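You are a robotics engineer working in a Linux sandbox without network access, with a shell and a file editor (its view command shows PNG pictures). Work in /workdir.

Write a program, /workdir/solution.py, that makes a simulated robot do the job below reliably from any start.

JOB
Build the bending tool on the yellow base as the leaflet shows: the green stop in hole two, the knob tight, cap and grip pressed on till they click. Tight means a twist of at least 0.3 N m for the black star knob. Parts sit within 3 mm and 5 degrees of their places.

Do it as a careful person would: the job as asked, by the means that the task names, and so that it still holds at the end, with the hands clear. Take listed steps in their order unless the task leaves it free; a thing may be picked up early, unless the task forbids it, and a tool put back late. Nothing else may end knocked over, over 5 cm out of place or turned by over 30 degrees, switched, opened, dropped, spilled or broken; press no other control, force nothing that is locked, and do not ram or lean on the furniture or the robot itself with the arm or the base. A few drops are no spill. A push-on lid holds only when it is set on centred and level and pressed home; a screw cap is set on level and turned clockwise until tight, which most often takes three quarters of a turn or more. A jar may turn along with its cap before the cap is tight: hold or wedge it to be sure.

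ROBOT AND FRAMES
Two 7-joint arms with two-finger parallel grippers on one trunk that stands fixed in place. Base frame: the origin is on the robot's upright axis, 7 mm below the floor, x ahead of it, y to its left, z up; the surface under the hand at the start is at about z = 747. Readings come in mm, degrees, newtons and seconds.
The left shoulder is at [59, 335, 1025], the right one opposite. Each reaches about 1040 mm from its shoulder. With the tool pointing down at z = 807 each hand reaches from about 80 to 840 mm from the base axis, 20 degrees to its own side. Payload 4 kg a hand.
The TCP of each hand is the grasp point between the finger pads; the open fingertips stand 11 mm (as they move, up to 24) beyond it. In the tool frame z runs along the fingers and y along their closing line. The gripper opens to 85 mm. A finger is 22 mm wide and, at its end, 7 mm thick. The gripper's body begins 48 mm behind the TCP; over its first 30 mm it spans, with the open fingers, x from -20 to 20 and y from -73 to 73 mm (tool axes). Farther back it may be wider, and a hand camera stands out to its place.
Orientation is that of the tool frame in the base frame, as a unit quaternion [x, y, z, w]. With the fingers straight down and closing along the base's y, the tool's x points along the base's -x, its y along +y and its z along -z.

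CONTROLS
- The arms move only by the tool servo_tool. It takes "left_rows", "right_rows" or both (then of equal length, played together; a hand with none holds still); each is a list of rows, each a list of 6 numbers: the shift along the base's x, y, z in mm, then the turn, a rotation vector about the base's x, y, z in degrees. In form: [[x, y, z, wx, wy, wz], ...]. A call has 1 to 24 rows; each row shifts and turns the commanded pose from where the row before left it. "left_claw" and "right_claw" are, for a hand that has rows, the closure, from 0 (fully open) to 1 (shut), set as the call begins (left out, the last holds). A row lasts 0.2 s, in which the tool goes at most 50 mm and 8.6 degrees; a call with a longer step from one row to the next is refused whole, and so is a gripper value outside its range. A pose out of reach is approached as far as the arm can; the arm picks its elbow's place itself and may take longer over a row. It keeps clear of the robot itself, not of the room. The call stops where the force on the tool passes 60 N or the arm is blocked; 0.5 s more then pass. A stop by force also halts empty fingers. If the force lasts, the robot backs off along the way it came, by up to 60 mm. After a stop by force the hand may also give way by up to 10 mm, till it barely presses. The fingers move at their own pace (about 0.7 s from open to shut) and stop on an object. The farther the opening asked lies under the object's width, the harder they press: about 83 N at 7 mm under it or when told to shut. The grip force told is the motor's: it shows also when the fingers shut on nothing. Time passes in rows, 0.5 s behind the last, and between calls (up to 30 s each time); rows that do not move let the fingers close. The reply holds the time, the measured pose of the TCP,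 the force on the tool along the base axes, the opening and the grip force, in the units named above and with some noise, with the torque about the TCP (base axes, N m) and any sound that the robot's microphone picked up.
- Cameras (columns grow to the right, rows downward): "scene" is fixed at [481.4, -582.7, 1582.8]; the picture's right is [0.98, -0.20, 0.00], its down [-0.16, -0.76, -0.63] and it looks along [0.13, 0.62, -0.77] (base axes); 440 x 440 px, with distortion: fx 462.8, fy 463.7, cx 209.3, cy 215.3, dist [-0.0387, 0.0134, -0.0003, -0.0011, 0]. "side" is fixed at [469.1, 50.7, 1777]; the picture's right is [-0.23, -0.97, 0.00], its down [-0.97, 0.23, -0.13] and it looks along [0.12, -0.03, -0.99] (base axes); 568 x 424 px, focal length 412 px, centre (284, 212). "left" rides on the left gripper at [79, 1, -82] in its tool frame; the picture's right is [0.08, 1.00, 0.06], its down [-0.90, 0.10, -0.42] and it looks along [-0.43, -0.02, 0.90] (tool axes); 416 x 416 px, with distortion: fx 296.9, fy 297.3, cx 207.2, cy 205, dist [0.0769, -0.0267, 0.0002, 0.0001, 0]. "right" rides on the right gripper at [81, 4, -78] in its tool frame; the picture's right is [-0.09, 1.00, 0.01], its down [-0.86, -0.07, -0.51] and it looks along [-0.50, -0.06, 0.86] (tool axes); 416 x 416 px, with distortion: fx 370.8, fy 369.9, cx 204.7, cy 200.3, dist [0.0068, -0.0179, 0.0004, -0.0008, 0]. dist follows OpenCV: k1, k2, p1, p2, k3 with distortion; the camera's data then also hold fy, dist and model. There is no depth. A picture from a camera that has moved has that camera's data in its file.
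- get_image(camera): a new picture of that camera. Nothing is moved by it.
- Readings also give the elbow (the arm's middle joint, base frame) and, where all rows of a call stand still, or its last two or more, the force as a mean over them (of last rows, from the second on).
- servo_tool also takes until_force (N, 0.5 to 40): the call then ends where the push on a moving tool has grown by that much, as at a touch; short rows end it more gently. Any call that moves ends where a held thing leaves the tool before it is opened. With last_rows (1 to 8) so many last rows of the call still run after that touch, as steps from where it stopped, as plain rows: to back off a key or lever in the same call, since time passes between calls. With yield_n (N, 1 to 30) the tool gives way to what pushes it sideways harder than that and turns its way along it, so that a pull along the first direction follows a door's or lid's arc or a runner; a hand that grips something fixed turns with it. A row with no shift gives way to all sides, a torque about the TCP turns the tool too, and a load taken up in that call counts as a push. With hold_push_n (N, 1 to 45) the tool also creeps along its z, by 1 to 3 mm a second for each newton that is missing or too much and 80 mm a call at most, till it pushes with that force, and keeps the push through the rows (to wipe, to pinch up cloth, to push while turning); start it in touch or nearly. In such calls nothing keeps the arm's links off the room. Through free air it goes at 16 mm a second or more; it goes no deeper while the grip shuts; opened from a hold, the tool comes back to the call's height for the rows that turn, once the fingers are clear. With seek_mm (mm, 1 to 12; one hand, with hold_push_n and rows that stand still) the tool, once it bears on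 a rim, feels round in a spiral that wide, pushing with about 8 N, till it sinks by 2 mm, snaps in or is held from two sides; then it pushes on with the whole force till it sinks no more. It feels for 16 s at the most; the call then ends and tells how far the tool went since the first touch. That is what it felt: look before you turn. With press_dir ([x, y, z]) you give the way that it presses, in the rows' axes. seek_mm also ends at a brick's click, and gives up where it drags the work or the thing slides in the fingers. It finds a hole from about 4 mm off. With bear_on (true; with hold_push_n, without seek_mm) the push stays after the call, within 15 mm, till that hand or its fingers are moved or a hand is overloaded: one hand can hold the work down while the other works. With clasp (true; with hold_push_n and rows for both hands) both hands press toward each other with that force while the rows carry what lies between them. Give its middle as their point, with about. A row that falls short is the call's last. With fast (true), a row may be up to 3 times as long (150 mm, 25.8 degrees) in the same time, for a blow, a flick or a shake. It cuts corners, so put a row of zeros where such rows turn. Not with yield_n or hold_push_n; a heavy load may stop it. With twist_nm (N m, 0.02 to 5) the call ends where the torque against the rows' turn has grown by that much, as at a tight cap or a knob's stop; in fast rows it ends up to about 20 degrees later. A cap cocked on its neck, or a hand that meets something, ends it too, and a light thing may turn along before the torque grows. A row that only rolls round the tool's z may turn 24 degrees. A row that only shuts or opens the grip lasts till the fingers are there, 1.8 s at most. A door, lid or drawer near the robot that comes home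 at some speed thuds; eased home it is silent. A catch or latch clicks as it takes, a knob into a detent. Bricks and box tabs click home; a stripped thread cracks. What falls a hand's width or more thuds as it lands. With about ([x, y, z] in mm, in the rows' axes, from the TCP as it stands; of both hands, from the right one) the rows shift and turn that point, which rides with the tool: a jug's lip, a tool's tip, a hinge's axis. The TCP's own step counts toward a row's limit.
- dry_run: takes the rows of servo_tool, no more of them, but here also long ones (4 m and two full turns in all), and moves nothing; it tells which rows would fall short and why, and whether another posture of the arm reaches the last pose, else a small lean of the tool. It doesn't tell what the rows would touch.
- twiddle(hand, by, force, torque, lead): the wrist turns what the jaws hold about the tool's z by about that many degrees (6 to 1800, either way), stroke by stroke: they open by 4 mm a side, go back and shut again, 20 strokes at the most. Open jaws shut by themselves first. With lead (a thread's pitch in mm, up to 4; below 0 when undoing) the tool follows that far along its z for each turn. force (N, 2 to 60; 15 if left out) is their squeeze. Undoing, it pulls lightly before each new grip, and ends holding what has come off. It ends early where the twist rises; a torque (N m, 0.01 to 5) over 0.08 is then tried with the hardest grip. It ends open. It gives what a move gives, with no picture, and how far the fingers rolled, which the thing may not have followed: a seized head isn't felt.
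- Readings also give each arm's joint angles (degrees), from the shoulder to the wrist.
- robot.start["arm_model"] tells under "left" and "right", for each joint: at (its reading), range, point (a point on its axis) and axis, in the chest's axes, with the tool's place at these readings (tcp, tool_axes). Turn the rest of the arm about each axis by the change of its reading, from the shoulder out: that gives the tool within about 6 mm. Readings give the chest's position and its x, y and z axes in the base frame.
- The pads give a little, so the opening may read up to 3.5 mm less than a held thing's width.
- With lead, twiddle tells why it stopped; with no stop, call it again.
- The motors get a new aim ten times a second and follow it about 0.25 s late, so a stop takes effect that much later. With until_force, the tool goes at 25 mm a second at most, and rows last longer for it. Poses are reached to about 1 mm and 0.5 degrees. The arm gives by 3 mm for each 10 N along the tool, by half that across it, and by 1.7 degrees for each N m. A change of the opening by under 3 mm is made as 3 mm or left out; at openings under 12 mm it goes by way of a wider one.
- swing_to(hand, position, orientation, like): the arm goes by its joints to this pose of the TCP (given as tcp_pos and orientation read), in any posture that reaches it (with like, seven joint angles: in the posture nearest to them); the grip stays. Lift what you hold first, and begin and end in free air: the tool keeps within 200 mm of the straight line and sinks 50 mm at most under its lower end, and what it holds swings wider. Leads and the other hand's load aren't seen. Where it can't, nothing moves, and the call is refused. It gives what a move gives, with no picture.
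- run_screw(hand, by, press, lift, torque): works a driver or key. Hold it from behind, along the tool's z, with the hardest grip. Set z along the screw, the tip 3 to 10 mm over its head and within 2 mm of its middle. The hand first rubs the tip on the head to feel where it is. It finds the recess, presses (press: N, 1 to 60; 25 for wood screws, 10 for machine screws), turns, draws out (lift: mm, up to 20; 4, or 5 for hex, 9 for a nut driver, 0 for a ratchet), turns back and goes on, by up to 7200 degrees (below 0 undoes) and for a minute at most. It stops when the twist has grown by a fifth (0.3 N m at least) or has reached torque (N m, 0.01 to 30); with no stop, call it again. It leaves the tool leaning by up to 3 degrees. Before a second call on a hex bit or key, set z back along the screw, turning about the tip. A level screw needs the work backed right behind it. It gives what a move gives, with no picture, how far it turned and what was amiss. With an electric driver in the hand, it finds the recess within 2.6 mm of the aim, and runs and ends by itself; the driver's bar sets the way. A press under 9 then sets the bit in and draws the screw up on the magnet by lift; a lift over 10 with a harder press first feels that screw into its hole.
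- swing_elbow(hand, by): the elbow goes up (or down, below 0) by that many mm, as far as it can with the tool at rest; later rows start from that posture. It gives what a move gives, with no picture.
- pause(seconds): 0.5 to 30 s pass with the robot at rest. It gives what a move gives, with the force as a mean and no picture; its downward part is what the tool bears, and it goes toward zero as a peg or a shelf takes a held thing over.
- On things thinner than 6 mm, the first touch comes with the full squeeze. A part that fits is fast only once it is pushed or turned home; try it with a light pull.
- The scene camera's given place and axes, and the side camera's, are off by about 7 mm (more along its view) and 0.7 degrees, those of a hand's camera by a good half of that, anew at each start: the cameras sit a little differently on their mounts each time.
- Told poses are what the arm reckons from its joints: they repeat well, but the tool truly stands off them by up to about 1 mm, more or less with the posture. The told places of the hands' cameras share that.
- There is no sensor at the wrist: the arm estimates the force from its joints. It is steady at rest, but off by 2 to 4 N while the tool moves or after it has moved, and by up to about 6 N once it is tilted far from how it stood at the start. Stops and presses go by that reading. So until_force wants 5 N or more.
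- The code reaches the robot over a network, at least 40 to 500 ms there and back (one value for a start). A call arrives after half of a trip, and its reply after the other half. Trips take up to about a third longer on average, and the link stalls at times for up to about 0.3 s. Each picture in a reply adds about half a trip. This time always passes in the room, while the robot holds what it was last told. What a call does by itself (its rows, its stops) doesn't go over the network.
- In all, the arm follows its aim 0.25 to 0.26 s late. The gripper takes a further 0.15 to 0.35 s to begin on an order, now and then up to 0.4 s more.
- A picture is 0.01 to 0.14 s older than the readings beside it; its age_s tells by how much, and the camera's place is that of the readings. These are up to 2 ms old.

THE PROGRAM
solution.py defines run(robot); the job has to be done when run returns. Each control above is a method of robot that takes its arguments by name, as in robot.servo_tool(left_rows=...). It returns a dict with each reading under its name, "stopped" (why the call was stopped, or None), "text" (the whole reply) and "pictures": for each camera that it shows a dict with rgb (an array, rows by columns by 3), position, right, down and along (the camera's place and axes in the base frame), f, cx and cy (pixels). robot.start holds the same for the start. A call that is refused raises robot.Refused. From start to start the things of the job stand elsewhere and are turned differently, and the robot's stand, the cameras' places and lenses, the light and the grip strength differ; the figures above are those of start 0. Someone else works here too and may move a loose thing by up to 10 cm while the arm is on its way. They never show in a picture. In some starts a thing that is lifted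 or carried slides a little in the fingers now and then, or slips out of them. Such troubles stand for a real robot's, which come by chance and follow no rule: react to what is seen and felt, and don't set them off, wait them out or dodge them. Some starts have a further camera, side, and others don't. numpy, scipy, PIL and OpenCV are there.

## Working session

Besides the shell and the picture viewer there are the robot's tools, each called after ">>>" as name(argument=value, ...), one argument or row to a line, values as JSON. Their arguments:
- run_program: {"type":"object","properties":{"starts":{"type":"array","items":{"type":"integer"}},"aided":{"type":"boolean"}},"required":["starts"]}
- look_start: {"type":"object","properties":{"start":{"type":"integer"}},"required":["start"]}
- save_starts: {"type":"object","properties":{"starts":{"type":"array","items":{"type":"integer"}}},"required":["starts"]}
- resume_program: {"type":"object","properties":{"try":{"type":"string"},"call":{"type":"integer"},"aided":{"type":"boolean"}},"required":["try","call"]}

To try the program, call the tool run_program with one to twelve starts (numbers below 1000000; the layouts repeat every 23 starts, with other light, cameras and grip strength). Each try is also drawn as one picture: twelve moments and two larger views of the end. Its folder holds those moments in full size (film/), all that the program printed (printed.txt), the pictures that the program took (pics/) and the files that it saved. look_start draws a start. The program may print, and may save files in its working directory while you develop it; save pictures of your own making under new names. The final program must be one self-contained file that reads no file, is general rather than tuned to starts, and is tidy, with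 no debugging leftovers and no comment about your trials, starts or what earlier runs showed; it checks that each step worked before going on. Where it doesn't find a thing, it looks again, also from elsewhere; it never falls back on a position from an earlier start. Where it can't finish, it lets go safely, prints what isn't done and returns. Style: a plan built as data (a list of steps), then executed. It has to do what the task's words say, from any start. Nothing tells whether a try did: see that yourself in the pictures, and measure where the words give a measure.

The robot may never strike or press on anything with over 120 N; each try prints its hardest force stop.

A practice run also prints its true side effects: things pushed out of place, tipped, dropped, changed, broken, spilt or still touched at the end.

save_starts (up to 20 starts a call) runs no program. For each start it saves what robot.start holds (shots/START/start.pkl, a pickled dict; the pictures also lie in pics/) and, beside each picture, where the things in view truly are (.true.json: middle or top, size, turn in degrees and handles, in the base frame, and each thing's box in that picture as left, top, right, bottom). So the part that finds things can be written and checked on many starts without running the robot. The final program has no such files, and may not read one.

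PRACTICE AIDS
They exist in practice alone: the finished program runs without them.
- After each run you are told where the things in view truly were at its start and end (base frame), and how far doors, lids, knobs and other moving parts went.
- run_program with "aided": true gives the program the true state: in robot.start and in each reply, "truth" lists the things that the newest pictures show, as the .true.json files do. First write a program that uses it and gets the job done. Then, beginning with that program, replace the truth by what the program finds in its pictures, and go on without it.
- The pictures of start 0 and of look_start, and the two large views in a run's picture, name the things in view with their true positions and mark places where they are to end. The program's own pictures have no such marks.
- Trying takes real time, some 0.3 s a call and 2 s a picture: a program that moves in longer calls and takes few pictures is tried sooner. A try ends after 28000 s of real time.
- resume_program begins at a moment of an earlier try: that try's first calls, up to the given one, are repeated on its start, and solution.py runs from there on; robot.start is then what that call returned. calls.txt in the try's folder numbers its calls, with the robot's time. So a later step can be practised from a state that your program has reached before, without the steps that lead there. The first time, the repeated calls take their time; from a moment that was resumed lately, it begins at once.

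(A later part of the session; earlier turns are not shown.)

```bash
cd /workdir && cat src/a_geom.py src/b_shape.py src/c_parts.py src/f_arm.py
```

```text
import functools
import itertools
from typing import NamedTuple

import cv2
import numpy as np
from scipy import ndimage
from scipy.spatial import cKDTree
from scipy.spatial.transform import Rotation

# ---------------------------------------------------------------- geometry (mm, degrees)

X, Y, UP = np.eye(3)


def norm(v):
    return np.linalg.norm(v, axis=-1)


def unit(v):
    v = np.asarray(v, float)
    return v / (norm(v)[..., None] + 1e-12)


def wrap(angle, period=360):
    return (angle + period / 2) % period - period / 2


def ramp(value, zero, one):
    return np.clip((value - zero) / (one - zero), 0, 1)


def heading(angle):
    a = np.radians(angle)
    return np.stack([np.cos(a), np.sin(a), np.zeros_like(a)], -1)


def bearing(v):
    return np.degrees(np.arctan2(v[..., 1], v[..., 0]))


def angle_between(a, b):
    return np.degrees(np.arctan2(norm(np.cross(a, b)), a @ b))


def turn(vector):
    return cv2.Rodrigues(np.radians(np.asarray(vector, float)))[0]


def turn_vector(matrix):
    return Rotation.from_matrix(matrix).as_rotvec(degrees=True)


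def swing(a, b):
    """The rotation vector of the least turn that takes direction a to direction b."""
    return unit(np.cross(a, b)) * angle_between(a, b)


class Pose:
    """A place p and a set of axes R."""

    def __init__(self, p=(0, 0, 0), R=None):
        self.p = np.array(p, float)
        self.R = np.eye(3) if R is None else R

    def __call__(self, points):
        return np.asarray(points, float) @ self.R.T + self.p

    def __matmul__(self, other):
        return Pose(self(other.p), self.R @ other.R)

    def inv(self):
        return Pose(-self.p @ self.R, self.R.T)

    def shifted(self, by):
        return Pose(self.p + by, self.R)

    def turned(self, vector, about):
        R = turn(vector)
        return Pose(about + R @ (self.p - about), R @ self.R)

    @property
    def axis(self):
        return self.R[:, 2]

    @property
    def yaw(self):
        return bearing(self.R[:, 0])


# ---------------------------------------------------------------- shapes

class Prism:
    """An outline (anticlockwise) drawn up from z0 to z1; a bore if hollow."""

    def __init__(self, outline, z0, z1, hollow=False, bevel=0.3):
        closed = np.vstack([outline, outline[:1]])
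        run = np.r_[0, np.cumsum(norm(np.diff(closed, axis=0)))]
        at = np.linspace(0, run[-1], int(np.clip(run[-1] / 1.5, 24, 200)), endpoint=False)
        self.ring = np.stack([np.interp(at, run, c) for c in closed.T], 1)
        self.pitch = at[1]
        self.tangent = unit(np.roll(self.ring, -1, 0) - np.roll(self.ring, 1, 0))
        self.normal = self.tangent[:, ::-1] * [1, -1]
        self.z0, self.z1, self.hollow, self.bevel = z0, z1, hollow, bevel
        self.centre = self.ring.mean(0)
        inner = self.ring - self.centre - (bevel + 0.15) * self.normal
        self.radii = np.interp(np.arange(-180, 181), bearing(inner), norm(inner), period=360)

    def covers(self, xy):
        d = xy - self.centre
        return norm(d) < self.radii[np.rint(bearing(d)).astype(int) + 180]

    def edges(self, eye):
        """Points and directions of the rims and side outlines that face the eye."""
        facing = np.sum((eye[:2] - self.ring) * self.normal, 1) > 0
        rim = self.ring + self.normal * (self.bevel if self.hollow else -self.bevel)
        points, ways = [], []
        for z, open_to_eye in ((self.z1 - self.bevel, eye[2] > self.z1), (self.z0 + self.bevel, eye[2] < self.z0)):
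            seen = (facing & (not self.hollow)) | open_to_eye
            points.append(np.c_[rim[seen], np.full(seen.sum(), z)])
            ways.append(np.c_[self.tangent[seen], np.zeros(seen.sum())])
        if not self.hollow:
            heights = np.arange(self.z0 + 1.5, self.z1 - 1, max(self.pitch, 1.5))
            for i in np.flatnonzero(facing != np.roll(facing, 1)):
                points.append(np.c_[np.tile(self.ring[i], (len(heights), 1)), heights])
                ways.append(np.tile(UP, (len(heights), 1)))
        return np.vstack(points), np.vstack(ways)

    def hides(self, points, eye):
        ray = unit(eye - points)
        rise = np.where(np.abs(ray[:, 2]) < 1e-6, 1e-6, ray[:, 2])
        ends = (np.array([[self.z0 + self.bevel + 0.1], [self.z1 - self.bevel - 0.1]]) - points[:, 2]) / rise
        flat = np.maximum(norm(ray[:, :2]), 1e-6)
        nearest = np.sum((self.centre - points[:, :2]) * ray[:, :2], 1) / flat ** 2
        first = np.maximum(np.maximum(ends.min(0), 0.2), nearest - self.radii.max() / flat)
        last = np.minimum(np.minimum(ends.max(0), norm(eye - points)), nearest + self.radii.max() / flat)
        hidden = last > first
        t = first[hidden, None] + (last - first)[hidden, None] * np.linspace(0, 1, 7)
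        hidden[hidden] = self.covers(points[hidden, None, :2] + t[..., None] * ray[hidden, None, :2]).any(1)
        return hidden

    def skin(self, step):
        """Points all over the surface."""
        ring = self.ring[::max(1, int(step / self.pitch))]
        face = grid(self.centre, self.radii.max(), step)
        face = face[self.covers(face)]
        layers = [(ring, z) for z in np.linspace(self.z0, self.z1, int((self.z1 - self.z0) / step) + 2)]
        return np.vstack([np.c_[xy, np.full(len(xy), z)] for xy, z in layers + [(face, self.z0), (face, self.z1)]])


def grid(centre, half, step):
    line = np.arange(-int(half / step), int(half / step) + 1) * step
    return np.stack(np.meshgrid(line, line, indexing='ij'), -1).reshape(-1, 2) + centre[:2]


def circle(radius, at=(0, 0)):
    return heading(np.arange(0, 360, 3.))[:, :2] * np.reshape(radius, (-1, 1)) + at[:2]


def rod(diameter, z0, z1, at=(0, 0), bevel=0.3):
    return Prism(circle(diameter / 2, at), z0, z1, bevel=bevel)


def bore(diameter, z0, z1, at=(0, 0)):
    return Prism(circle(diameter / 2, at), z0, z1, hollow=True)


def block(length, width, z0, z1, at=(0, 0)):
    return Prism(np.array([[1, 1], [-1, 1], [-1, -1], [1, -1]]) * [length / 2, width / 2] + at[:2], z0, z1)


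class Shape:
    """A rigid thing made of prisms."""

    def __init__(self, *prisms):
        self.prisms = prisms
        self.solids = [p for p in prisms if not p.hollow]
        step = max(2, max(p.radii.max() for p in prisms) / 30)
        self.skin = np.vstack([p.skin(step) for p in self.solids])
        self.middle = (self.skin.min(0) + self.skin.max(0)) / 2

    def hides(self, points, eye):
        return np.any([s.hides(points, eye) for s in self.solids], 0)

    def edges(self, eye):
        points, ways = (np.vstack(a) for a in zip(*(p.edges(eye) for p in self.prisms)))
        seen = ~self.hides(points, eye)
        return points[seen], ways[seen]


# ---------------------------------------------------------------- the kit, at its nominal size

PLATE, SHOULDER, POST_TOP, PITCH = 20, 74, 94.5, 1.5
HOLES = {number: 55 * heading(angle) for number, angle in ((1, 150), (2, 190), (3, 230))}
BOLTS = [60 * heading(angle) for angle in (105, 45, -60)]
LEVER_TOP, ROLLER_SEAT, SPIGOT, SPIGOT_TOP = 22, 52, 175, 62
HEEL, BALANCE = -22 * X + LEVER_TOP * UP, 71 * X + 20 * UP


def lever_outline():
    ends = np.vstack([circle(22), circle(13, (SPIGOT, 0))]).astype(np.float32)
    return cv2.convexHull(ends)[:, 0].astype(float)


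SHAPES = {
    'base': Shape(rod(150, 0, PLATE), rod(16, PLATE, SHOULDER), rod(9, SHOULDER, POST_TOP),
                  *(bore(11.4, 0, PLATE, at) for at in HOLES.values()),
                  *(rod(17.8, PLATE, PLATE + 1.5, at) for at in BOLTS),
                  *(rod(14.4, PLATE + 1.5, PLATE + 6, at) for at in BOLTS)),
    'ring': Shape(rod(36, 0, 8), bore(16.2, 0, 8)),
    'lever': Shape(rod(36, 0, 14), Prism(lever_outline(), 14, LEVER_TOP),
                   rod(12, LEVER_TOP, SPIGOT_TOP, (SPIGOT, 0), bevel=0.6),
                   bore(15.8, 0, LEVER_TOP), bore(11.8, 14, LEVER_TOP, (ROLLER_SEAT, 0))),
    'die': Shape(rod(50, 0, 6.5), rod(44, 6.5, 17.5), rod(50, 17.5, 24), bore(15.6, 0, 24)),
    'washer': Shape(rod(34, 0, 6), bore(10.4, 0, 6)),
    'knob': Shape(rod(23.5, 0, 12.5), Prism(circle(18.4 - 2.45 * np.cos(np.radians(np.arange(0, 360, 3) * 6))), 12.5, 24),
                  bore(17, 0, 24), bore(10, 0, 24)),
    'pin': Shape(rod(12, 0, 14), rod(22, 14, 17), rod(12, 17, 37.5), rod(7.6, 37.5, 47)),
    'roller': Shape(rod(32, 0, 20), bore(11.8, 0, 20)),
    'cap': Shape(rod(22, 0, 14, bevel=0.6)),
    'grip': Shape(rod(25.8, 0, 68.3), rod(19, 68.3, 72)),
    'stop': Shape(rod(11.6, 0, 14), rod(28, 14, 68, bevel=0.4)),
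    'holder': Shape(block(224, 84, 0, 3), block(99, 35, 3, 17), *(bore(13, 3, 17, (x, 0)) for x in (-32, 32)),
                    *(rod(9, 3, 13, (x, 0)) for x in (-88, 88))),
    'rest': Shape(block(106, 16, 0, 6), *(block(14, 52, 0, 18, (x, 0)) for x in (-60, 60))),
    'stand': Shape(block(170, 76, 0, 4), block(170, 50, 4, 30), *(rod(15, 30, 163, (x, 0)) for x in (-58, 0, 58)),
                   *(rod(8, 163, 177, (x, 0)) for x in (-58, 0, 58))),
    'leaflet': Shape(block(420, 306, -1, 0, (0, 153))),
}
COLOURS = {'base': 'yellow', 'ring': 'yellow', 'lever': 'red', 'die': 'black', 'washer': 'steel', 'knob': 'black',
           'pin': 'steel', 'roller': 'steel', 'cap': 'blue', 'grip': 'black', 'stop': 'green',
           'holder': 'wood', 'rest': 'wood', 'stand': 'wood'}


# ---------------------------------------------------------------- arms

SIDES = {'left': 1, 'right': -1}
SHOULDERS = {side: np.array([59, 335 * sign, 1025]) for side, sign in SIDES.items()}
UPPER_ARM, FOREARM, WRIST = 421, 314.4, 309.5
PARKED_JOINTS = [-50, 20, -28, 85, 10, 78, 0]
FINGER_GAP = 5


class Setback(Exception):
    """A step did not go as planned."""


def tool_axes(facing, lean=0):
    """Fingers down, the camera on the side toward facing, the fingers leaning toward that side."""
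    return turn(heading(facing - 90) * lean) @ turn(facing * UP) @ np.diag([1., -1, -1])


def posture(side, tool):
    """Roughly, at this pose of the tool: the arm's stretch, its upper arm's slope, its wrist's twist, bend and roll."""
    span = tool.p - WRIST * tool.axis - SHOULDERS[side]
    stretch, ahead = norm(span), unit(span)
    outward = unit([-span[1], span[0], 0]) * SIDES[side]
    aside = unit(unit(UP - ahead * ahead[2]) + 0.27 * outward)
    along = min((UPPER_ARM ** 2 - FOREARM ** 2 + stretch ** 2) / (2 * stretch), UPPER_ARM - 1)
    elbow = along * ahead + np.sqrt(UPPER_ARM ** 2 - along ** 2) * aside
    forearm = unit(span - elbow)
    fold = unit(forearm * (elbow @ forearm) - elbow) @ unit(tool.axis - forearm * (tool.axis @ forearm))
    twist, bend = np.degrees(np.arccos(np.clip([fold, forearm @ tool.axis], -1, 1)))
    slope = np.degrees(np.arcsin(ahead[2]) + np.arccos(along / UPPER_ARM))
    return stretch, slope, twist, bend, bearing(forearm @ tool.R)


def strain(side, tool):
    """0 for a pose that is easy for the arm, 1 at the edge of what it can do, infinite beyond."""
    stretch, slope, twist, bend, roll = posture(side, tool)
    worst = max(0, (stretch - 660) / 68, (360 - stretch) / 70, (slope - 74) / 16, (twist - 50) / 55,
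                (40 - bend) / 22, (bend - 90) / 20, (abs(roll) - 70) / 75)
    return worst ** 2 if worst <= 1 else np.inf


def way(side, start, goal, pace=45, roll=None):
    """Poses along the straight way, a row apart; the wrist rolls the way round that its range allows."""
    leans = [swing(-UP, pose.axis) for pose in (start, goal)]
    first, last = (bearing(turn(-lean) @ pose.R[:, 0]) for lean, pose in zip(leans, (start, goal)))
    tipping = norm(leans[1] - leans[0])

    def spun(spin):
        count = int(max(norm(goal.p - start.p) / pace, (np.hypot(tipping, spin) + tipping / 2) / 8.4)) + 1
        return [Pose(start.p + t * (goal.p - start.p),
                     turn(leans[0] + t * (leans[1] - leans[0])) @ tool_axes(first + t * spin))
                for t in np.linspace(0, 1, count + 1)]

    poses = spun(wrap(last - first))
    rolls = ([] if roll is None else [roll]) + [posture(side, pose)[-1] for pose in poses]
    laps = round((rolls[-1] - rolls[0] - wrap(np.diff(rolls)).sum()) / 360)
    return spun(wrap(last - first) + 360 * laps) if laps else poses


def rows_along(poses):
    return [[*(b.p - a.p), *turn_vector(b.R @ a.R.T)] for a, b in zip(poses, poses[1:])]


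class Hand:
    """An arm with its gripper and camera; load is the part that it holds, in the tool frame."""

    def __init__(self, robot, side):
        self.robot, self.side, self.reply = robot, side, robot.start
        self.aim, self.load, self.bias, self.last_seen, self.sounds = self.tool, None, 0, None, ''
        self.camera = Camera(robot.start['pictures'].get(side) or self.picture(), self.tool)
        self.parking = Pose([430, 560 * SIDES[side], 1060], tool_axes(30 * SIDES[side]))

    def reading(self, name):
        return np.array(self.reply[f'{self.side}_{name}'], float)

    @property
    def tool(self):
        return Pose(self.reading('tcp_pos'), Rotation.from_quat(self.reading('orientation')).as_matrix())

    @property
    def opening(self):
        return float(self.reading('gripper_width'))

    @property
    def roll(self):
        return -SIDES[self.side] * self.reading('joint angles')[6]

    @property
    def touched(self):
        return 'as much as was asked' in (self.reply['stopped'] or '')

    @property
    def laden(self):
        return bool(self.load) and self.reading('grip_force') > 1.5 and self.opening > 5

    def carried(self, tool=None):
        return self.load.at((tool or self.tool) @ self.load.pose)

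    def note(self, reply):
        self.reply = reply
        self.sounds += f" {reply.get('heard') or ''}"

    def picture(self):
        return self.robot.get_image(camera=self.side)['pictures'][self.side]

    def look(self):
        self.rest()
        return View(self.picture(), self.camera, self.opening)

    def rest(self, seconds=0.5):
        self.note(self.robot.pause(seconds=seconds))

    def twist(self, samples=6):
        """The mean torque about the upright."""
        total = 0
        for _ in range(samples):
            self.rest()
            total += self.reading('torque')[2]
        return total / samples

    def send(self, rows, **options):
        """Plays the rows; tells whether they ran to their end."""
        for first in range(0, len(rows), 24):
            options[f'{self.side}_rows'] = np.array(rows[first:first + 24], float).tolist()
            self.note(self.robot.servo_tool(**options))
            if self.reply['stopped'] or 'out of reach' in self.reply['text']:
                self.aim = self.tool
                return False
        return True

    def move(self, goal, pace, **options):
        """Goes straight to the goal, more slowly if the arm can't keep up; tells whether it touched nothing."""
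        start, line = self.aim, unit(goal.p - self.aim.p)
        ended = self.send(rows_along(way(self.side, start, goal, pace, self.roll)), **options)
        if ended:
            self.aim = goal
        elif self.touched:
            self.aim = Pose(start.p + line * (line @ (self.tool.p - start.p)), self.tool.R)
        elif 'was blocked;' in self.reply['text'] and pace > 4 and norm(self.reading('ft_force')) < 15:
            return self.move(goal, pace / 3, **options)
        else:
            raise Setback(f"the {self.side} hand was stopped ({self.reply['stopped'] or 'out of reach'})")
        return ended

    def go(self, goal, pace=45, **options):
        """Moves through free air."""
        if not self.move(goal, pace, **options):
            raise Setback(f'the {self.side} hand touched something')
        self.allow_for_sag()

    def allow_for_sag(self):
        """In free air: lets later moves make up for how far the arm hangs off its aim."""
        aim, tool = self.aim, self.tool
        self.aim = Pose((aim.p + tool.p) / 2, turn(turn_vector(tool.R @ aim.R.T) / 2) @ aim.R)

    def lower(self, goal, force=8):
        """Goes down to the goal or until it touches, and eases off; gives how far above the goal it got."""
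        self.move(goal, 2, until_force=force)
        reached = self.tool.p[2]
        if reached > self.aim.p[2] + 1:
            self.move(self.aim.shifted((reached - self.aim.p[2]) * UP), 10)
        return reached - goal.p[2]

    def push_down(self, force):
        self.send(np.zeros((6, 6)), hold_push_n=force, press_dir=[0, 0, -1])
        self.aim = self.tool

    def unwind(self):
        """From free air: parks the arm in its usual posture if it has wound itself up at the shoulder."""
        joints = self.reading('joint angles')
        if joints[1] < 0 or np.abs(joints - PARKED_JOINTS).max() > 45:
            log('UNWIND', self.side, joints)  # DEV
            self.note(self.robot.swing_to(hand=self.side, position=self.parking.p.tolist(), like=PARKED_JOINTS,
                                          orientation=Rotation.from_matrix(self.parking.R).as_quat().tolist()))
            self.aim = self.tool
        log('   parked', self.side, self.reading('joint angles'))  # DEV

    def open_to(self, opening):
        self.send(np.zeros((1, 6)), **{f'{self.side}_claw': float(np.clip(1 - opening / 85, 0, 1))})

    def let_go(self):
        self.open_to(self.opening + 2 * FINGER_GAP)
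        self.aim, self.load = self.tool, None
```

```bash
cd /workdir && cat src/g_find.py src/e_fit.py; cat dev/tail.py; cat lg sm
```

```text
# ---------------------------------------------------------------- finding things

# How a thing may lie: the tilt of its axis, its height over the bench, and the turns worth trying.
ONCE, ROUND, FINE = (0,), range(0, 360, 12), range(0, 360, 4)
USUAL_WAYS = {
    'holder': [(0, 0, FINE[:45])], 'rest': [(0, 0, FINE[:45])], 'stand': [(0, 0, FINE[:45])],
    'ring': [(0, 8, ONCE), (0, 2, ONCE)], 'washer': [(0, 8, ONCE), (0, 2, ONCE)], 'lever': [(3, 2, FINE)],
    'die': [(0, 0, ONCE)], 'knob': [(0, 0, ROUND[:5])], 'pin': [(0, 1, ONCE)], 'roller': [(0, 0, ONCE)],
    'cap': [(0, 0, ONCE)], 'grip': [(90, 0, ROUND[:15])], 'stop': [(0, 0, ONCE)],
}
LYING = {'lever': 4.7, 'die': 90, 'knob': 90, 'pin': 103.5, 'roller': 90, 'cap': 90, 'grip': 90, 'stop': 90}
TUMBLED_WAYS = {
    'die': [(90, 0, ROUND[:15])], 'knob': [(180, 0, ROUND[:5]), (59, 0, ROUND), (90, 0, ROUND)],
    'pin': [(103.5, 0, ROUND)], 'roller': [(90, 0, ROUND[:15])], 'cap': [(90, 0, ROUND[:15])],
    'grip': [(0, 0, ONCE)], 'stop': [(90, 0, ROUND), (180, 0, ONCE)],
}


def least_score(name):
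    return 0.17 if name == 'pin' else 0.33


def laid(name, scale, tilt, yaw, spot):
    """The thing with its middle over the spot and its lowest point at the spot's height."""
    body = Body(name, Pose(R=turn(yaw * UP) @ turn(tilt * Y)), 1.0 if name == 'stand' else scale)
    return body.at(body.pose.shifted(spot - np.r_[body.middle[:2], body.skin[:, 2].min()]))


def overlay(views, layers, z):
    """The mean of the views' layers over the work area at height z."""
    total = sum(view.from_above(layer, z) for view, layer in zip(views, layers))
    return total / (sum(view.from_above(view.clear, z) for view in views) + 0.2)


def edginess(views, z):
    return overlay(views, [cv2.blur(np.abs(view.grain) * view.clear, (21, 21)) * view.clear for view in views], z)


def footprint(body):
    cells = np.rint((body.skin - body.middle)[:, :2] / CELL).astype(int)
    half = np.abs(cells).max(0) + 2
    mask = np.zeros(2 * half + 1, np.float32)
    mask[tuple((cells + half).T)] = 1
    mask = cv2.morphologyEx(mask, cv2.MORPH_CLOSE, np.ones((3, 3)))
    return mask / mask.sum()


def cells_under(bodies):
    mask = np.zeros(AREA.shape[:2], np.uint8)
    for body in bodies:
        cells = np.rint((body.skin[:, :2] - AREA[0, 0]) / CELL)[:, ::-1]
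        cv2.fillConvexPoly(mask, cv2.convexHull(cells.astype(np.int32)), 1)
    return mask > 0


def edge_scores(body, views, shifts=np.zeros((1, 3))):
    """How well the body's edges show in the views, for each of these small shifts of it."""
    total, weight = np.zeros(len(shifts)), 0.3
    for view in views:
        if view.sees(body):
            points, ways = body.edges(view.pose.p)
            points, ways = (a[::len(a) // 70 + 1] for a in (points, ways))
            along = unit(view.project(points + 0.1 * ways) - view.project(points)) @ [1, -1j]
            uv = view.project(points + shifts[:, None])
            clear = view.read(view.clear, uv)
            total += np.mean((view.read(view.grain, uv) * along ** 2).real * clear, 1)
            weight += clear.mean(1)
    return total / weight


def scan(body, views, merit):
    """Tries the body on all cells of some merit; gives (score, merit, body) for the best of each patch."""
    cells = np.argwhere(merit > 0)
    patches = (cells // 20) @ [1000, 1]
    for patch in np.unique(patches):
        index = tuple(cells[patches == patch].T)
        shifts = np.c_[AREA[index] - body.middle[:2], np.zeros(len(index[0]))]
        centre = shifts.mean(0)
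        scores = edge_scores(body.at(body.pose.shifted(centre)), views, shifts - centre) * merit[index]
        yield scores.max(), merit[index][scores.argmax()], body.at(body.pose.shifted(shifts[scores.argmax()]))


def grooves(grip, views):
    """How plainly the grooves, 7 mm apart, show on the half taken for the grip's open end."""
    heights, total = np.arange(9.5, 30.5, 0.5), 0
    for view in views:
        facing = bearing(grip.local(view.pose.p)) + np.arange(-45, 46, 5)
        uv = view.project(grip.point(13 * heading(facing) + heights[:, None, None] * UP))
        if view.read(view.clear, uv).all():
            light = view.read(view.tint, uv)[..., 0].mean(1)
            light -= np.polyval(np.polyfit(heights, light, 2), heights)
            total += abs(light @ np.exp(2j * np.pi * heights / 7))
    return total


def fit_loose(body, views):
    """Fits a thing that lies loose, seen from several sides."""
    views = [view for view in views if view.sees(body)]

    def refit(guess, roll=0, pitch=0):
        frame = Pose(guess.middle, turn(guess.pose.yaw * UP))
        return fit(guess, views, (5, 5, 3), (roll, pitch, 8), reaches=(7, 5, 3, 2.5), frame=frame)

    def rolled(angle):
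        return body.at(body.pose.turned(angle * body.pose.R[:, 0], body.point(LEVER_TOP * UP)))

    def merit(lever, share):
        return share + edge_scores(Body('spigot', lever.pose, lever.scale, Shape(lever.shape.prisms[2])), views)[0]

    if body.name == 'lever':
        body, _ = refit(body, 6, 6)
        body, _ = max((refit(rolled(angle), 6, 6) for angle in range(-20, 21, 10)), key=lambda pair: merit(*pair))
        roll = np.degrees(body.pose.R[2, 1])
        return refit(rolled(-roll), 0, 6) if abs(roll) < 2.2 else refit(body, 6, 6)
    body, share = refit(body)
    if body.name == 'grip' and body.pose.axis[2] < 0.5:
        reverse = body.at(body.pose.turned(180 * UP, body.middle))
        return refit(max(body, reverse, key=lambda grip: grooves(grip, views)))
    return body, share


def reddest_turn(lever, views, shifts=np.zeros((1, 3))):
    """The turn about its hub with which the lever, at any of these shifts, covers most of the red in the views."""
    layers = [view.colour('red') for view in views]

    def redness(angle):
        skin = lever.at(lever.pose.turned(angle * UP, lever.pose.p)).skin[::5] + shifts[:, None]
        return np.max(sum(view.read(layer, view.project(skin)).sum(1) for view, layer in zip(views, layers)))

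    return max(range(-180, 180, 2), key=redness)


def fit_on_seat(part, entry, views, others):
    """Fits a part that is on its seat, or up to entry above it."""
    lifts, yaws, droops, tilt = np.arange(0, entry, 1.5)[:, None] * UP, ROUND[:5] if part.name == 'knob' else ONCE, ONCE, 0
    if part.name == 'lever':
        yaws, droops, tilt = reddest_turn(part, views, lifts[::5]) + np.arange(-8, 8.1, 0.8), range(1, 15, 2), 2
    guesses = [part.at(part.pose @ Pose(R=turn(yaw * UP) @ turn(droop * Y))) for yaw in yaws for droop in droops]
    scores = np.array([edge_scores(guess, views, lifts) - lifts[:, 2] / 1000 for guess in guesses])
    which, lift = np.unravel_index(scores.argmax(), scores.shape)
    return fit(guesses[which].at(guesses[which].pose.shifted(lifts[lift])), views, (1, 1, 3), (tilt, tilt, 5), others, (7, 5, 3, 2.5))


def fit_hanging(base, views):
    """Fits the lever as it hangs aslant from the thread of the post."""
    def turned_to_red(lever):
        return lever.at(lever.pose.turned(reddest_turn(lever, views) * UP, lever.pose.p))

    guesses = [Body('lever', Pose(base.point((SHOULDER + droop / 5) * UP), turn(droop * Y)), base.scale) for droop in range(17, 38, 4)]
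    return max((fit_loose(turned_to_red(guess), views) for guess in guesses), key=lambda pair: pair[1])


def candidates(name, ways, views, base, free, count=6):
    """The likeliest poses of the thing, each as (score, body)."""
    layers = [view.colour(COLOURS[name]) for view in views]
    bench, found, best = base.pose.p[2], [], []
    for tilt, height, yaws in ways:
        bodies = [laid(name, base.scale, tilt, yaw, (bench + height) * UP) for yaw in yaws]
        z = np.median(bodies[0].skin[:, 2])
        colour, edgy = overlay(views, layers, z) * free, edginess(views, z)
        masks = [footprint(body) for body in bodies]
        covers = [cv2.filter2D(np.float32(colour), -1, mask) for mask in masks]
        least = 0.2
        if len(yaws) > 5 and COLOURS[name] != 'steel':
            least = np.maximum(0.4, 0.9 * ndimage.maximum_filter(np.max(covers, 0), max(masks[0].shape) // 2))
        for body, mask, cover in zip(bodies, masks, covers):
            if (cover > least).any():
                likely = (cover > least) & (cv2.filter2D(edgy, -1, mask) > 0.08)
                found += scan(body, views, np.sqrt(cover * likely))
    for _, merit, body in sorted(found, key=lambda item: -item[0]):
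        if len(best) < count and all(norm(body.pose.p - other.pose.p) > 15 for _, other in best):
            best.append((merit, body))
    fitted = [(merit, *fit_loose(body, views)) for merit, body in best]
    return [(merit * np.sqrt(share * max(0, edge_scores(body, views)[0])), body) for merit, body, share in fitted]


def overlap(a, b):
    """Whether two bodies take up much of the same room."""
    def inside(body, other):
        points = other.local(body.skin[::5])
        return np.any([s.covers(points[:, :2]) & (points[:, 2] > s.z0 + 1) & (points[:, 2] < s.z1 - 1)
                       for s in other.shape.solids], 0).mean()
    return max(inside(a, b), inside(b, a)) > 0.15 or \
        ('wood' not in (COLOURS.get(a.name), COLOURS.get(b.name)) and norm((a.middle - b.middle)[:2]) < 14)


def find_things(ways, views, base, known):
    """Finds the things named in ways beside the known bodies; where two claim a place, the likelier gets it."""
    free = ~cells_under([body for body in known if COLOURS.get(body.name) != 'wood'])
    free &= (norm(AREA - base.pose.p[:2]) < 560) & (sum(view.from_above(view.clear, base.pose.p[2]) for view in views) > 1.5)
    claims = [claim for name in ways for claim in candidates(name, ways[name], views, base, free)]
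    found = {}
    for score, body in sorted(claims, key=lambda claim: -claim[0]):
        if body.name not in found and score > least_score(body.name) \
                and not any(overlap(body, other) for other in [*known, *found.values()]):
            found[body.name] = body
            body.score = score  # DEV
    return found


def spot_base(views, z):
    """Roughly where the yellow base is."""
    yellow = ndimage.gaussian_filter(overlay(views, [view.colour('yellow') ** 2 for view in views], z), 45 / CELL)
    return np.r_[AREA.reshape(-1, 2)[yellow.argmax()], z]


def measure_base(spot, views):
    """The base as seen from near by; None if that isn't the base."""
    prisms = SHAPES['base'].prisms
    views = [view for view in views if view.read(view.clear, view.project(spot))]
    disc = calibrate(Body('base', Pose(spot - PLATE * UP), 1.0, Shape(*prisms[:3])), views, (24, 24, 16, 12, 8, 6))
    marks = Body('base', disc.pose, disc.scale, Shape(*prisms[3:9]))
    pose = max((Pose(disc.pose.p, turn(yaw * UP)) for yaw in FINE), key=lambda p: edge_scores(marks.at(p), views[-8:])[0])
    base = calibrate(Body('base', pose, disc.scale), views, (8, 6, 4, 3, 2.5, 2.5))
    return base if edge_scores(marks.at(base.pose), views)[0] > 0.5 else None


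def find_leaflet(views, base):
    """The leaflet, which leans back behind the base and about square to it."""
    offset = (AREA - base.pose.p[:2]) @ base.pose.R[:2, :2]
    behind = 1.0 * (np.abs(offset - [30, 280]) < [130, 70]).all(2)
    guesses = [Body('leaflet', Pose(base.pose.p, turn(yaw * UP) @ base.pose.R @ turn(60 * X)), 1.0)
               for yaw in np.arange(-6, 6.1, 1.5)]
    _, _, leaflet = max((hit for guess in guesses for hit in scan(guess, views, behind)), key=lambda hit: hit[0])
    return fit(leaflet, views, (5, 5, 0), (0, 0, 2), reaches=(8, 6, 4, 3), frame=Pose(leaflet.pose.p))[0]


# ---------------------------------------------------------------- fitting shapes to pictures

def visible_edges(body, view, others=()):
    eye = view.pose.p
    points, ways = body.edges(eye)
    seen = view.read(view.framed, view.project(points))
    for other in others:
        seen[seen] = ~other.hides(points[seen], eye)
    return points[seen], ways[seen]


def robust_step(rows, offsets, weights, spread, drift, reach):
    """The step that best explains the offsets; drift is the way already gone, spread its likely size."""
    rows, offsets, weights = np.vstack(rows), np.concatenate(offsets), np.concatenate(weights)
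    prior = 1 / np.maximum(spread, 1e-5) ** 2
    step = np.zeros(rows.shape[1])
    for width in np.array([1, 0.5, 0.3, 0.25]) * reach:
        weighted = rows.T * (weights / (1 + ((offsets - rows @ step) / width) ** 2))
        step = np.linalg.solve(weighted @ rows + np.diag(prior), weighted @ offsets - prior * drift)
    return step


def fit(body, views, shift, tilt=(0, 0, 0), others=(), reaches=(5, 4, 3, 2.5), frame=None):
    """Moves the body until its edges lie on those in the views. shift and tilt are how far it is likely
    to be off along and about the axes of the frame. Gives the body and the share of its edges found."""
    frame = frame or body.pose
    drift, share = np.zeros(6), 0.0
    for reach in reaches:
        rows, offsets, weights, count = [], [], [], 0
        pivot = frame(drift[:3])
        for view in views:
            points, ways = visible_edges(body, view, others)
            if len(points):
                offset, weight, gain = view.find_edges(points, ways, reach, view.clear)
                rows.append(np.c_[gain @ frame.R, np.radians(np.cross(points - pivot, gain)) @ frame.R])
                offsets.append(offset)
                weights.append(weight)
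                count += view.read(view.clear, view.project(points)).sum()
        if count < 10:
            return body, 0.0
        step = robust_step(rows, offsets, weights, np.r_[shift, tilt], drift, reach)
        drift += step
        body = body.at(body.pose.turned(frame.R @ step[3:], pivot).shifted(frame.R @ step[:3]))
        left = np.concatenate(offsets) - np.vstack(rows) @ step
        share = np.sum(np.concatenate(weights) * np.exp(-(left / 1.2) ** 2)) / count
    return body, share


def calibrate(base, views, reaches):
    """Fits the base's pose and size, and with them the cameras' mounts, to the base and the fingers."""
    cameras = list(dict.fromkeys(view.camera for view in views))
    spread = np.r_[50, 50, 50, 30, 0.1, np.tile([5, 5, 5, 0.6, 0.6, 0.6], len(cameras)), np.full(3 * len(views), 0.25)]
    first_view = 5 + 6 * len(cameras)
    drift = np.zeros(len(spread))
    for reach in reaches:
        rows, offsets, weights = [], [], []
        for k, view in enumerate(views):
            fingers = pads(view.opening)
            mount, own = 5 + 6 * cameras.index(view.camera), first_view + 3 * k
            for body, mask in ((base, view.clear), (fingers.at(view.tool @ fingers.pose), view.framed)):
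                points, ways = visible_edges(body, view)
                if len(points) < 10:
                    continue
                offset, weight, gain = view.find_edges(points, ways, reach, mask)
                row = np.zeros((len(points), len(spread)))
                row[:, mount:mount + 3] = -gain @ view.tool.R
                row[:, mount + 3:mount + 6] = -np.radians(np.cross(points - view.tool.p, gain)) @ view.tool.R
                if body is base:
                    arm = points - base.pose.p
                    row[:, :3] = row[:, own:own + 3] = gain
                    row[:, 3], row[:, 4] = np.radians(np.cross(arm, gain)[:, 2]), np.sum(arm * gain, 1)
                rows.append(row)
                offsets.append(offset)
                weights.append(weight if body is base else weight * 0.2)
        step = robust_step(rows, offsets, weights, spread, drift, reach)
        drift[:first_view] += step[:first_view]
        base = base.at(base.pose.turned(step[3] * UP, base.pose.p).shifted(step[:3]))
        base.scale *= 1 + step[4]
        for camera, change in zip(cameras, step[5:first_view].reshape(-1, 6)):
            camera.mount = Pose(change[:3], turn(change[3:])) @ camera.mount
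        for view in views:
            view.mask_fingers()
    return base


# ---- development harness
import pickle, time, traceback
np.set_printoptions(precision=2, suppress=True, linewidth=220)
TRUE_NAMES={'bar stop':'stop','thrust ring':'ring','bending lever':'lever','forming die':'die','thick washer':'washer','roller pin':'pin','steel roller':'roller','black star knob':'knob','pin cap':'cap','lever grip':'grip'}
DEV=dict(truth={},kept=[],calls=0,t=0,pics={})
LOG=open('log.txt','w') if __name__!='__main__' else None
def log(*a): print(f"[{DEV['calls']} {DEV['t']:.0f}s]",*[f'{x:.2f}' if isinstance(x,(float,np.floating)) else x for x in a],file=LOG,flush=True)
def off(b,R=np.eye(3)):
    t=DEV['truth'].get(b.name)
    if t is None: return ''
    return f"err {np.round((b.middle-t['centre'])@R,1)} tilt {t.get('tilt')}"
def mark(job,step):
    log('== step',len(job.done),step.part); keep('mark',job,[]); DEV['kept'][-1].update(clutter=np.packbits(job.clutter),lost=dict(job.lost))
def describe(t,part):
    if not t.side: return 'none'
    a,b=part.pose@t.hold,t.target@t.hold
    return f"{t.side} cost {t.cost:.2f} pick yaw {a.yaw:.0f} slant {angle_between(a.axis,-UP):.0f} {np.round(posture(t.side,a))} place {np.round(t.target.p)} yaw {b.yaw:.0f} slant {angle_between(b.axis,-UP):.0f} {np.round(posture(t.side,b))}"
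def plain(b): return b and (b.name,b.pose.p,b.pose.R,b.scale)
def keep(tag,job,views,body=None):
    DEV['kept'].append(dict(tag=tag,call=DEV['calls'],things=[plain(b) for b in job.things.values()],body=plain(body),load=plain(job.hand.load),side=job.hand.side,done=list(job.done),truth=dict(DEV['truth']),
        views=[(v.number,[s for s,h in job.hands.items() if h.camera is v.camera][0],v.opening) for v in views],
        cams={s:(h.camera.told.p,h.camera.told.R,h.camera.mount.p,h.camera.mount.R,np.median(h.camera.casts,0)) for s,h in job.hands.items()}))
_view_init=View.__init__
def _init(self,picture,camera,opening):
    _view_init(self,picture,camera,opening); self.number=DEV['calls']; DEV['pics'][self.number]={k:v for k,v in picture.items() if k!='rgb'}
    DEV['pics'][self.number]['png']=cv2.imencode('.png',picture['rgb'])[1]
View.__init__=_init
class Spy:
    def __init__(s,r): s.r=r; s.start=r.start; s.Refused=r.Refused
    def __getattr__(s,n):
        def call(**k):
            o=getattr(s.r,n)(**k); DEV['calls']+=1; DEV['t']=o.get('t',DEV['t'])
            if n=='get_image':
                for t in o.get('truth') or []:
                    if t['name'] in TRUE_NAMES: DEV['truth'][TRUE_NAMES[t['name']]]=t
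            st=o.get('stopped')
            if st and 'asked' not in st:
                h='left' if 'left hand' in st else 'right'; log('!! stopped',st,*[o.get(h+'_'+n) for n in ('tcp_pos','ft_force','torque','joint angles')])
            if o.get('heard'): log('!! heard',o['heard'])
            if n!='dry_run' and 'out of reach' in o['text']: log('!! reach',[l for l in o['text'].split('\n') if 'reach' in l or 'joint angles' in l])
            return o
        return call
_run=run
def restore(robot,run,call):
    k=[k for k in pickle.load(open(f'/workdir/runs/{run}/kept.pkl','rb'))['kept'] if k['tag']=='mark' and k['call']==call][0]
    job=Job(robot); job.things={n:Body(n,Pose(p,R),s) for n,p,R,s in k['things']}; job.done=k['done']; job.lost=k['lost']; job.hand=job.hands[k['side']]
    job.clutter=np.unpackbits(k['clutter'])[:AREA[...,0].size].reshape(AREA.shape[:2])>0; DEV['calls']+=call
    for s,c in k['cams'].items(): h=job.hands[s]; h.camera.told=Pose(c[0],c[1]); h.camera.mount=Pose(c[2],c[3]); h.camera.casts=[c[4]]*50
    return job
def run(robot):
    t=time.process_time()
    try: _run(Spy(robot))
    except Exception: log(traceback.format_exc()); print(traceback.format_exc()[-150:])
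    log('cpu',time.process_time()-t)
    pickle.dump(dict(kept=DEV['kept'],pics=DEV['pics']),open('kept.pkl','wb'))
#!/bin/sh
# lg RUN FROM TO [exclude-regex]: condensed log between two call numbers
awk -v a=$2 -v b=$3 '{c=substr($1,2)+0; if ($1 !~ /^\[/ || (c>=a && c<=b)) print}' /workdir/runs/$1/log.txt | grep -Ev "${4:-zzzz}" | sed -E 's/ +/ /g; s/\[ /[/g; s/ \]/]/g; s/^\[([0-9]+) [0-9]+s\]/\1/; s/; the commanded pose is now the measured one//g' | cut -c1-${W:-170}
#!/bin/sh
# sm RUNPREFIX: the notable lines of each start's log
for d in /workdir/runs/$1_*; do r=$(basename $d); echo "## $r $(grep cpu $d/log.txt)"; /workdir/lg $r 0 9999 | grep -E "SETB|!! (st|re|heard t|heard c)|HEAVY|heel|SLID|poke (1|6|15) |aside|found|askew|Error|File|press\+" | cut -c1-${W:-120}; done
```

```bash
cd /workdir && cat src/d_view.py; cat dev/t4.py dev/mkthings.py dev/kept.py dev/ed.py; cat dev/x_block.py | head -40
```

```text
# ---------------------------------------------------------------- pictures

CELL = 2.5
AREA = np.stack(np.meshgrid(np.arange(240, 1080, CELL), np.arange(-660, 720, CELL), indexing='ij'), -1)


def fingertip(opening):
    """How far the fingertips stand beyond the TCP at this opening."""
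    return np.sqrt(57.15 ** 2 - (opening / 2 - 5.5) ** 2) - 33.2


def pads(opening):
    """The finger pads as a body in the tool frame."""
    corners = [(fingertip(opening) - 4, -7, -90), (fingertip(opening) - 4, 7, 0)]
    outline = np.vstack([4 * heading(a + np.arange(0, 91, 15.))[:, :2] + (u, v) for u, v, a in corners]
                        + [[fingertip(opening) - 37.5, v] for v in (11, -11)])
    shape = Shape(Prism(outline, opening / 2, opening / 2 + 6.5, bevel=0),
                  Prism(outline, -opening / 2 - 6.5, -opening / 2, bevel=0))
    return Body('pads', Pose(R=np.c_[UP, X, Y]), 1.0, shape)


class Body:
    """A shape with a pose and a size."""

    def __init__(self, name, pose, scale, shape=None):
        self.name, self.pose, self.scale = name, pose, scale
        self.shape = shape or SHAPES[name]

    def at(self, pose):
        return Body(self.name, pose, self.scale, self.shape)

    def point(self, local):
        return self.pose(np.asarray(local, float) * self.scale)

    @property
    def middle(self):
        return self.point(self.shape.middle)

    @property
    def skin(self):
        return self.point(self.shape.skin)

    def local(self, points):
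        return self.pose.inv()(points) / self.scale

    def edges(self, eye):
        points, ways = self.shape.edges(self.local(eye))
        return self.point(points), ways @ self.pose.R.T

    def hides(self, points, eye):
        return self.shape.hides(self.local(points), self.local(eye))


class Camera:
    """A hand's camera: where it is told to sit on the tool, and where it was found to sit."""

    def __init__(self, picture, tool):
        self.told = self.mount = tool.inv() @ camera_pose(picture)
        self.casts = []


def camera_pose(picture):
    axes = np.c_[picture['right'], picture['down'], picture['along']]
    return Pose(picture['position'], Rotation.from_matrix(axes).as_matrix())


class View:
    """A picture from a hand's camera, freed of its distortion."""

    def __init__(self, picture, camera, opening):
        self.camera, self.opening = camera, opening
        self.tool = camera_pose(picture) @ camera.told.inv()
        self.focal = np.array([picture['f'], picture.get('fy', picture['f'])])
        self.middle = np.array([picture['cx'], picture['cy']])
        self.size = np.array(picture['rgb'].shape[1::-1])
        self.lens = np.vstack([np.c_[np.diag(self.focal), self.middle], UP])
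        distortion = np.array(picture.get('dist', np.zeros(5)), float)
        u, v = cv2.initUndistortRectifyMap(self.lens, distortion, None, self.lens, tuple(self.size), cv2.CV_32FC1)
        straight = cv2.remap(np.float32(picture['rgb']), u, v, cv2.INTER_CUBIC, borderMode=cv2.BORDER_REPLICATE)
        self.rgb = cv2.GaussianBlur(np.clip(straight, 0, 255), (0, 0), 0.8)
        self.framed = (np.minimum(u, v) > 2) & (u < self.size[0] - 3) & (v < self.size[1] - 3)
        self.framed[[0, -1]] = self.framed[:, [0, -1]] = False
        self.mask_fingers()
        self.grain = self.edge_directions()
        self.tint = np.log(self.rgb + 8) @ np.float32([[1 / 3, 1, 0], [1 / 3, -1, 1], [1 / 3, 0, -1]])
        self.usual = np.median(self.tint[self.clear][::7], 0)
        camera.casts.append(self.usual[1:])

    def colour(self, name):
        """Per pixel, from 0 to 1, how much it looks like this colour, judged against the bench's."""
        light, red, yellow = np.moveaxis(self.tint - np.float32([self.usual[0], *np.median(self.camera.casts, 0)]), 2, 0)
        return self.clear * {
            'black': lambda: ramp(light, -0.2, -0.55) * ramp(np.hypot(red + 0.1, yellow + 0.1), 0.4, 0.25),
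            'steel': lambda: ramp(red + yellow, -0.03, -0.13) * ramp(red + yellow, -0.7, -0.5) * ramp(light, -0.8, -0.5),
            'wood': lambda: ramp(red + yellow, 0.05, 0.18) * ramp(red, 0.35, 0.25),
            'yellow': lambda: ramp(yellow, 0.1, 0.4) * ramp(np.abs(red - 0.15), 0.4, 0.25),
            'red': lambda: ramp(red, 0.25, 0.45) * ramp(yellow - red, 0.1, -0.1),
            'green': lambda: ramp(red, -0.15, -0.35) * ramp(yellow, -0.15, 0),
            'blue': lambda: ramp(yellow, -0.25, -0.4) * ramp(red, -0.1, -0.2),
        }[name]()

    def edge_directions(self):
        """Per pixel a complex number: its angle is twice the edge's, its size near 1 on a clear edge."""
        du, dv = (cv2.Sobel(self.rgb, cv2.CV_32F, *order) / 8 for order in ((1, 0), (0, 1)))
        faint = 0.015 * (norm(self.rgb) + 30)
        grain = np.sum((dv - 1j * du) ** 2, 2) / (np.sum(du ** 2 + dv ** 2, 2) + faint ** 2)
        return grain.astype(np.complex64)

    @property
    def pose(self):
        return self.tool @ self.camera.mount

    def pixels(self, in_camera):
        return in_camera[..., :2] / np.maximum(in_camera[..., 2:], 1) * self.focal + self.middle

    def project(self, points):
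        return self.pixels(self.pose.inv()(points))

    def read(self, layer, uv):
        index = np.clip(uv + 0.5, 0, self.size - 1).astype(np.int32)
        return layer[index[..., 1], index[..., 0]]

    def sees(self, body):
        """The share of the body that is in the picture and not behind the fingers."""
        skin = body.shape.skin
        return self.read(self.clear, self.project(body.point(skin[::len(skin) // 60]))).mean()

    def from_above(self, layer, z):
        """The layer as it would look laid over the work area at height z."""
        to_camera = self.pose.inv()
        plane = np.c_[CELL * to_camera.R[:, 1], CELL * to_camera.R[:, 0], to_camera([*AREA[0, 0], z])]
        return cv2.warpPerspective(np.float32(layer), self.lens @ plane, AREA.shape[1::-1],
                                   flags=cv2.INTER_LINEAR | cv2.WARP_INVERSE_MAP)

    def mask_fingers(self, margin=1.2):
        clear = self.framed.astype(np.uint8)
        half, tip = self.opening / 2, fingertip(self.opening)
        boxes = (((-11, 11), (half, half + 6.5), (tip - 38, tip)),
                 ((-8, 8), (half + 6, half + 14), (tip - 45, tip - 4)),
                 ((-20, 20), (min(half + 4, 20), max(half + 25, 62)), (-70, tip - 40)),
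                 ((-36, 36), (0, 45), (-80, -56)))
        for side, box in itertools.product((1, -1), boxes):
            corners = np.array(list(itertools.product(*(np.array(box) + [-margin, margin])))) * [1, side, 1]
            cv2.fillConvexPoly(clear, cv2.convexHull(np.int32(np.rint(self.project(self.tool(corners))))), 0)
        self.clear = clear.astype(bool)

    def find_edges(self, points, ways, reach, mask):
        """For each edge point: how many pixels off the picture's edge lies, how sure that is, and how
        the pixel moves across the edge as the point moves."""
        pose = self.pose
        q = pose.inv()(points)
        uv = self.pixels(q)
        along = unit(self.project(points + 0.1 * ways) - uv)
        across = along[:, ::-1] * [1, -1]
        steps = np.arange(-reach - 1, reach + 1.01, 0.5)
        profile = 0
        for side in (-1, 0, 1):
            at = np.float32((uv + side * along)[:, None] + across[:, None] * steps[:, None])
            profile += cv2.remap(self.rgb, at[..., 0], at[..., 1], cv2.INTER_LINEAR, borderMode=cv2.BORDER_REPLICATE) / 3
        slope = norm(profile[:, 2:] - profile[:, :-2]) / (norm(profile.mean(1))[:, None] + 30)
        before, peak, after, steps = slope[:, :-2], slope[:, 1:-1], slope[:, 2:], steps[2:-2]
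        merit = peak * np.exp(-(steps / reach) ** 2) * (peak >= before) * (peak >= after) * self.read(mask, at[:, 2:-2])
        best = np.arange(len(uv)), merit.argmax(1)
        before, peak, after = before[best], peak[best], after[best]
        offset = steps[best[1]] + np.clip(0.25 * (before - after) / np.minimum(before - 2 * peak + after, -1e-6), -1, 1)
        weight = peak ** 2 / (peak ** 2 + 0.035 ** 2) * (merit[best] > 0) * self.read(mask, uv)
        gain = across * self.focal / np.maximum(q[:, 2:], 1)
        gain = np.c_[gain, -np.sum(gain * q[:, :2], 1) / np.maximum(q[:, 2], 1)]
        return offset, weight, gain @ pose.R.T
exec(open('/workdir/dev/load.py').read())
exec(open('/workdir/dev/tail.py').read())
for s in [int(a) for a in sys.argv[1:]]:
    f=f'/workdir/dev/things{s}.pkl'
    if not os.path.exists(f):
        cams,V,T,b=loadcal(s); L=find_leaflet(V[:18],b); F=find_things(USUAL_WAYS,V,b,[b,L]); bs=[b,L,*F.values()]
        pickle.dump(([plain(x) for x in bs],(edginess(V[:18], b.pose.p[2]) > 0.3) & ~ndimage.binary_dilation(cells_under(bs), iterations=12)),open(f,'wb'))
    th,cl=pickle.load(open(f,'rb'))
    j=Job.__new__(Job); j.things={n:Body(n,Pose(p,R),k) for n,p,R,k in th}; j.done=[]; j.shunned=[]; j.clutter=cl
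    j.locate=lambda n:None
    def over(t,n): return [int(norm(((p@t.hold)(-177*UP)-SHOULDERS[t.side])[:2])) for p in (j.things[n].pose,t.target)]
    def pick(n,t):
        if n=='lever': out.append(f'aside {t.side[0]} {t.cost:.1f}/{angle_between((t.target@t.hold).axis,-UP):.0f} {over(t,n)} {np.round(posture(t.side,j.things[n].pose@t.hold))} turn {wrap(t.target.yaw-j.things[n].pose.yaw):.0f}')
        j.things[n]=j.things[n].at(t.target)
    j.pick=pick; j.put_down=lambda t:None; out=[]; t00=time.time()
    for step in PLAN[:10]:
        if step.part=='lever': j.make_way()
        j.set_aside(step); t0=time.time(); t=j.plan_fitting(step,j.things[step.part]); t1=time.time()-t0
        out.append(f'{step.part} {t.side[:1]} {t.cost:.1f}/{angle_between((t.target@t.hold).axis,-UP) if t.side else 0:.0f}')
        if step.part=='lever' and t.side: out.append(str(over(t,'lever')))
        if t.cost>2.2: print(s,step.part,describe(t,j.things[step.part]),f'{t1:.1f}s')
        j.things[step.part]=j.seated(step); j.done.append(step.part)
        if step.part=='lever':
            p=plan_push(j.room('lever'),j.seated(step,30),30,[]); out.append(f'(push {p and p[0][0]} {p and angle_between(p[1].axis,-UP):.0f} {p and effort(*p,60,[]):.1f})')
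            if os.environ.get('L'): break
        if step.part=='knob':
            p=plan_stroke(j.room('knob'),j.seated(step,8.3),[]); out.append(f'(stroke {p[0][0]} {p[2]} {angle_between(p[1].axis,-UP):.0f})')
    print(s,' | '.join(out),f'{time.time()-t00:.0f}s',flush=True)
exec(open('/workdir/dev/kept.py').read())
import os
for d in sorted(glob.glob('/workdir/runs/'+sys.argv[1])):
    run=os.path.basename(d); k=[k for k in kept(run) if k['tag']=='mark'][0]
    pickle.dump((k['things'],np.unpackbits(k['clutter'])[:AREA[...,0].size].reshape(AREA.shape[:2])>0),open(f"/workdir/dev/things{run.split('start')[1]}.pkl",'wb'))
exec(open('/workdir/dev/common.py').read())
def body(t): return t and Body(t[0],Pose(t[1],t[2]),t[3])
def kept(run):
    D=pickle.load(open(glob.glob(f'/workdir/runs/{run}/kept.pkl')[0],'rb'))
    for k in D['kept']: k['pics']=D['pics']
    return D['kept']
def views_of(k):
    cams={}
    for s,c in k['cams'].items():
        cam=cams[s]=Camera.__new__(Camera); cam.told=Pose(c[0],c[1]); cam.mount=Pose(c[2],c[3]); cam.casts=[c[4]]*50
    return [View(dict(k['pics'][n],rgb=cv2.imdecode(k['pics'][n]['png'],1)),cams[s],o) for n,s,o in k['views']]
def things_of(k): return {t[0]:body(t) for t in k['things']}
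def sub(f,a,b,n=1):
    f='/workdir/'+f; s=open(f).read(); assert s.count(a)>=1,(f,a); open(f,'w').write(s.replace(a,b) if n==0 else s.replace(a,b,n))
def cut(f,a,b,new):
    """replace from the start of a up to the start of b"""
    f='/workdir/'+f; s=open(f).read(); i=s.index(a); j=s.index(b,i+1) if b else len(s); open(f,'w').write(s[:i]+new+s[j:])


np.set_printoptions(precision=1, suppress=True, linewidth=220)
def log(*a): pass
def run(robot):
    side=min(SIDES,key=lambda s:robot.start[s+'_gripper_width'])
    h=Hand(robot,side); S=np.array([59,335*SIDES[side],0.])
    out=unit((h.tool.p-S)*[1,1,0]); R0=h.tool.R
    h.go(Pose(h.tool.p+[0,0,40]-20*out,R0),4)
    h.go(Pose(S+700*out+930*UP,R0),5)
    T=0
    for _ in range(12): h.rest(); T=T+h.reading('torque')/12
    print(side,'torque',np.round(T,2).tolist(),h.reading('ft_force'))
    for dl in (0,-20):
        R=turn(np.cross(out,UP)*dl)@R0
        r=700+4*dl
        h.go(Pose(S+r*out+930*UP,R),8)
        while posture(side,h.aim)[0]<722:
            r+=6; goal=Pose(S+r*out+930*UP,R)
            ok=h.send(rows_along([h.aim,goal.shifted(-8*UP),goal.shifted(-8*UP),goal.shifted(-4*UP),goal,goal]))
            if not ok or goal.p[2]-h.tool.p[2]>5: break
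            h.aim=goal
        print(r,np.round(posture(side,h.tool)),'slant',round(angle_between(h.tool.axis,-UP)),h.tool.p,h.reading('joint angles'))
        h.aim=h.tool; h.send([[*(-15*out),0,0,0]]*4); h.aim=h.tool
```

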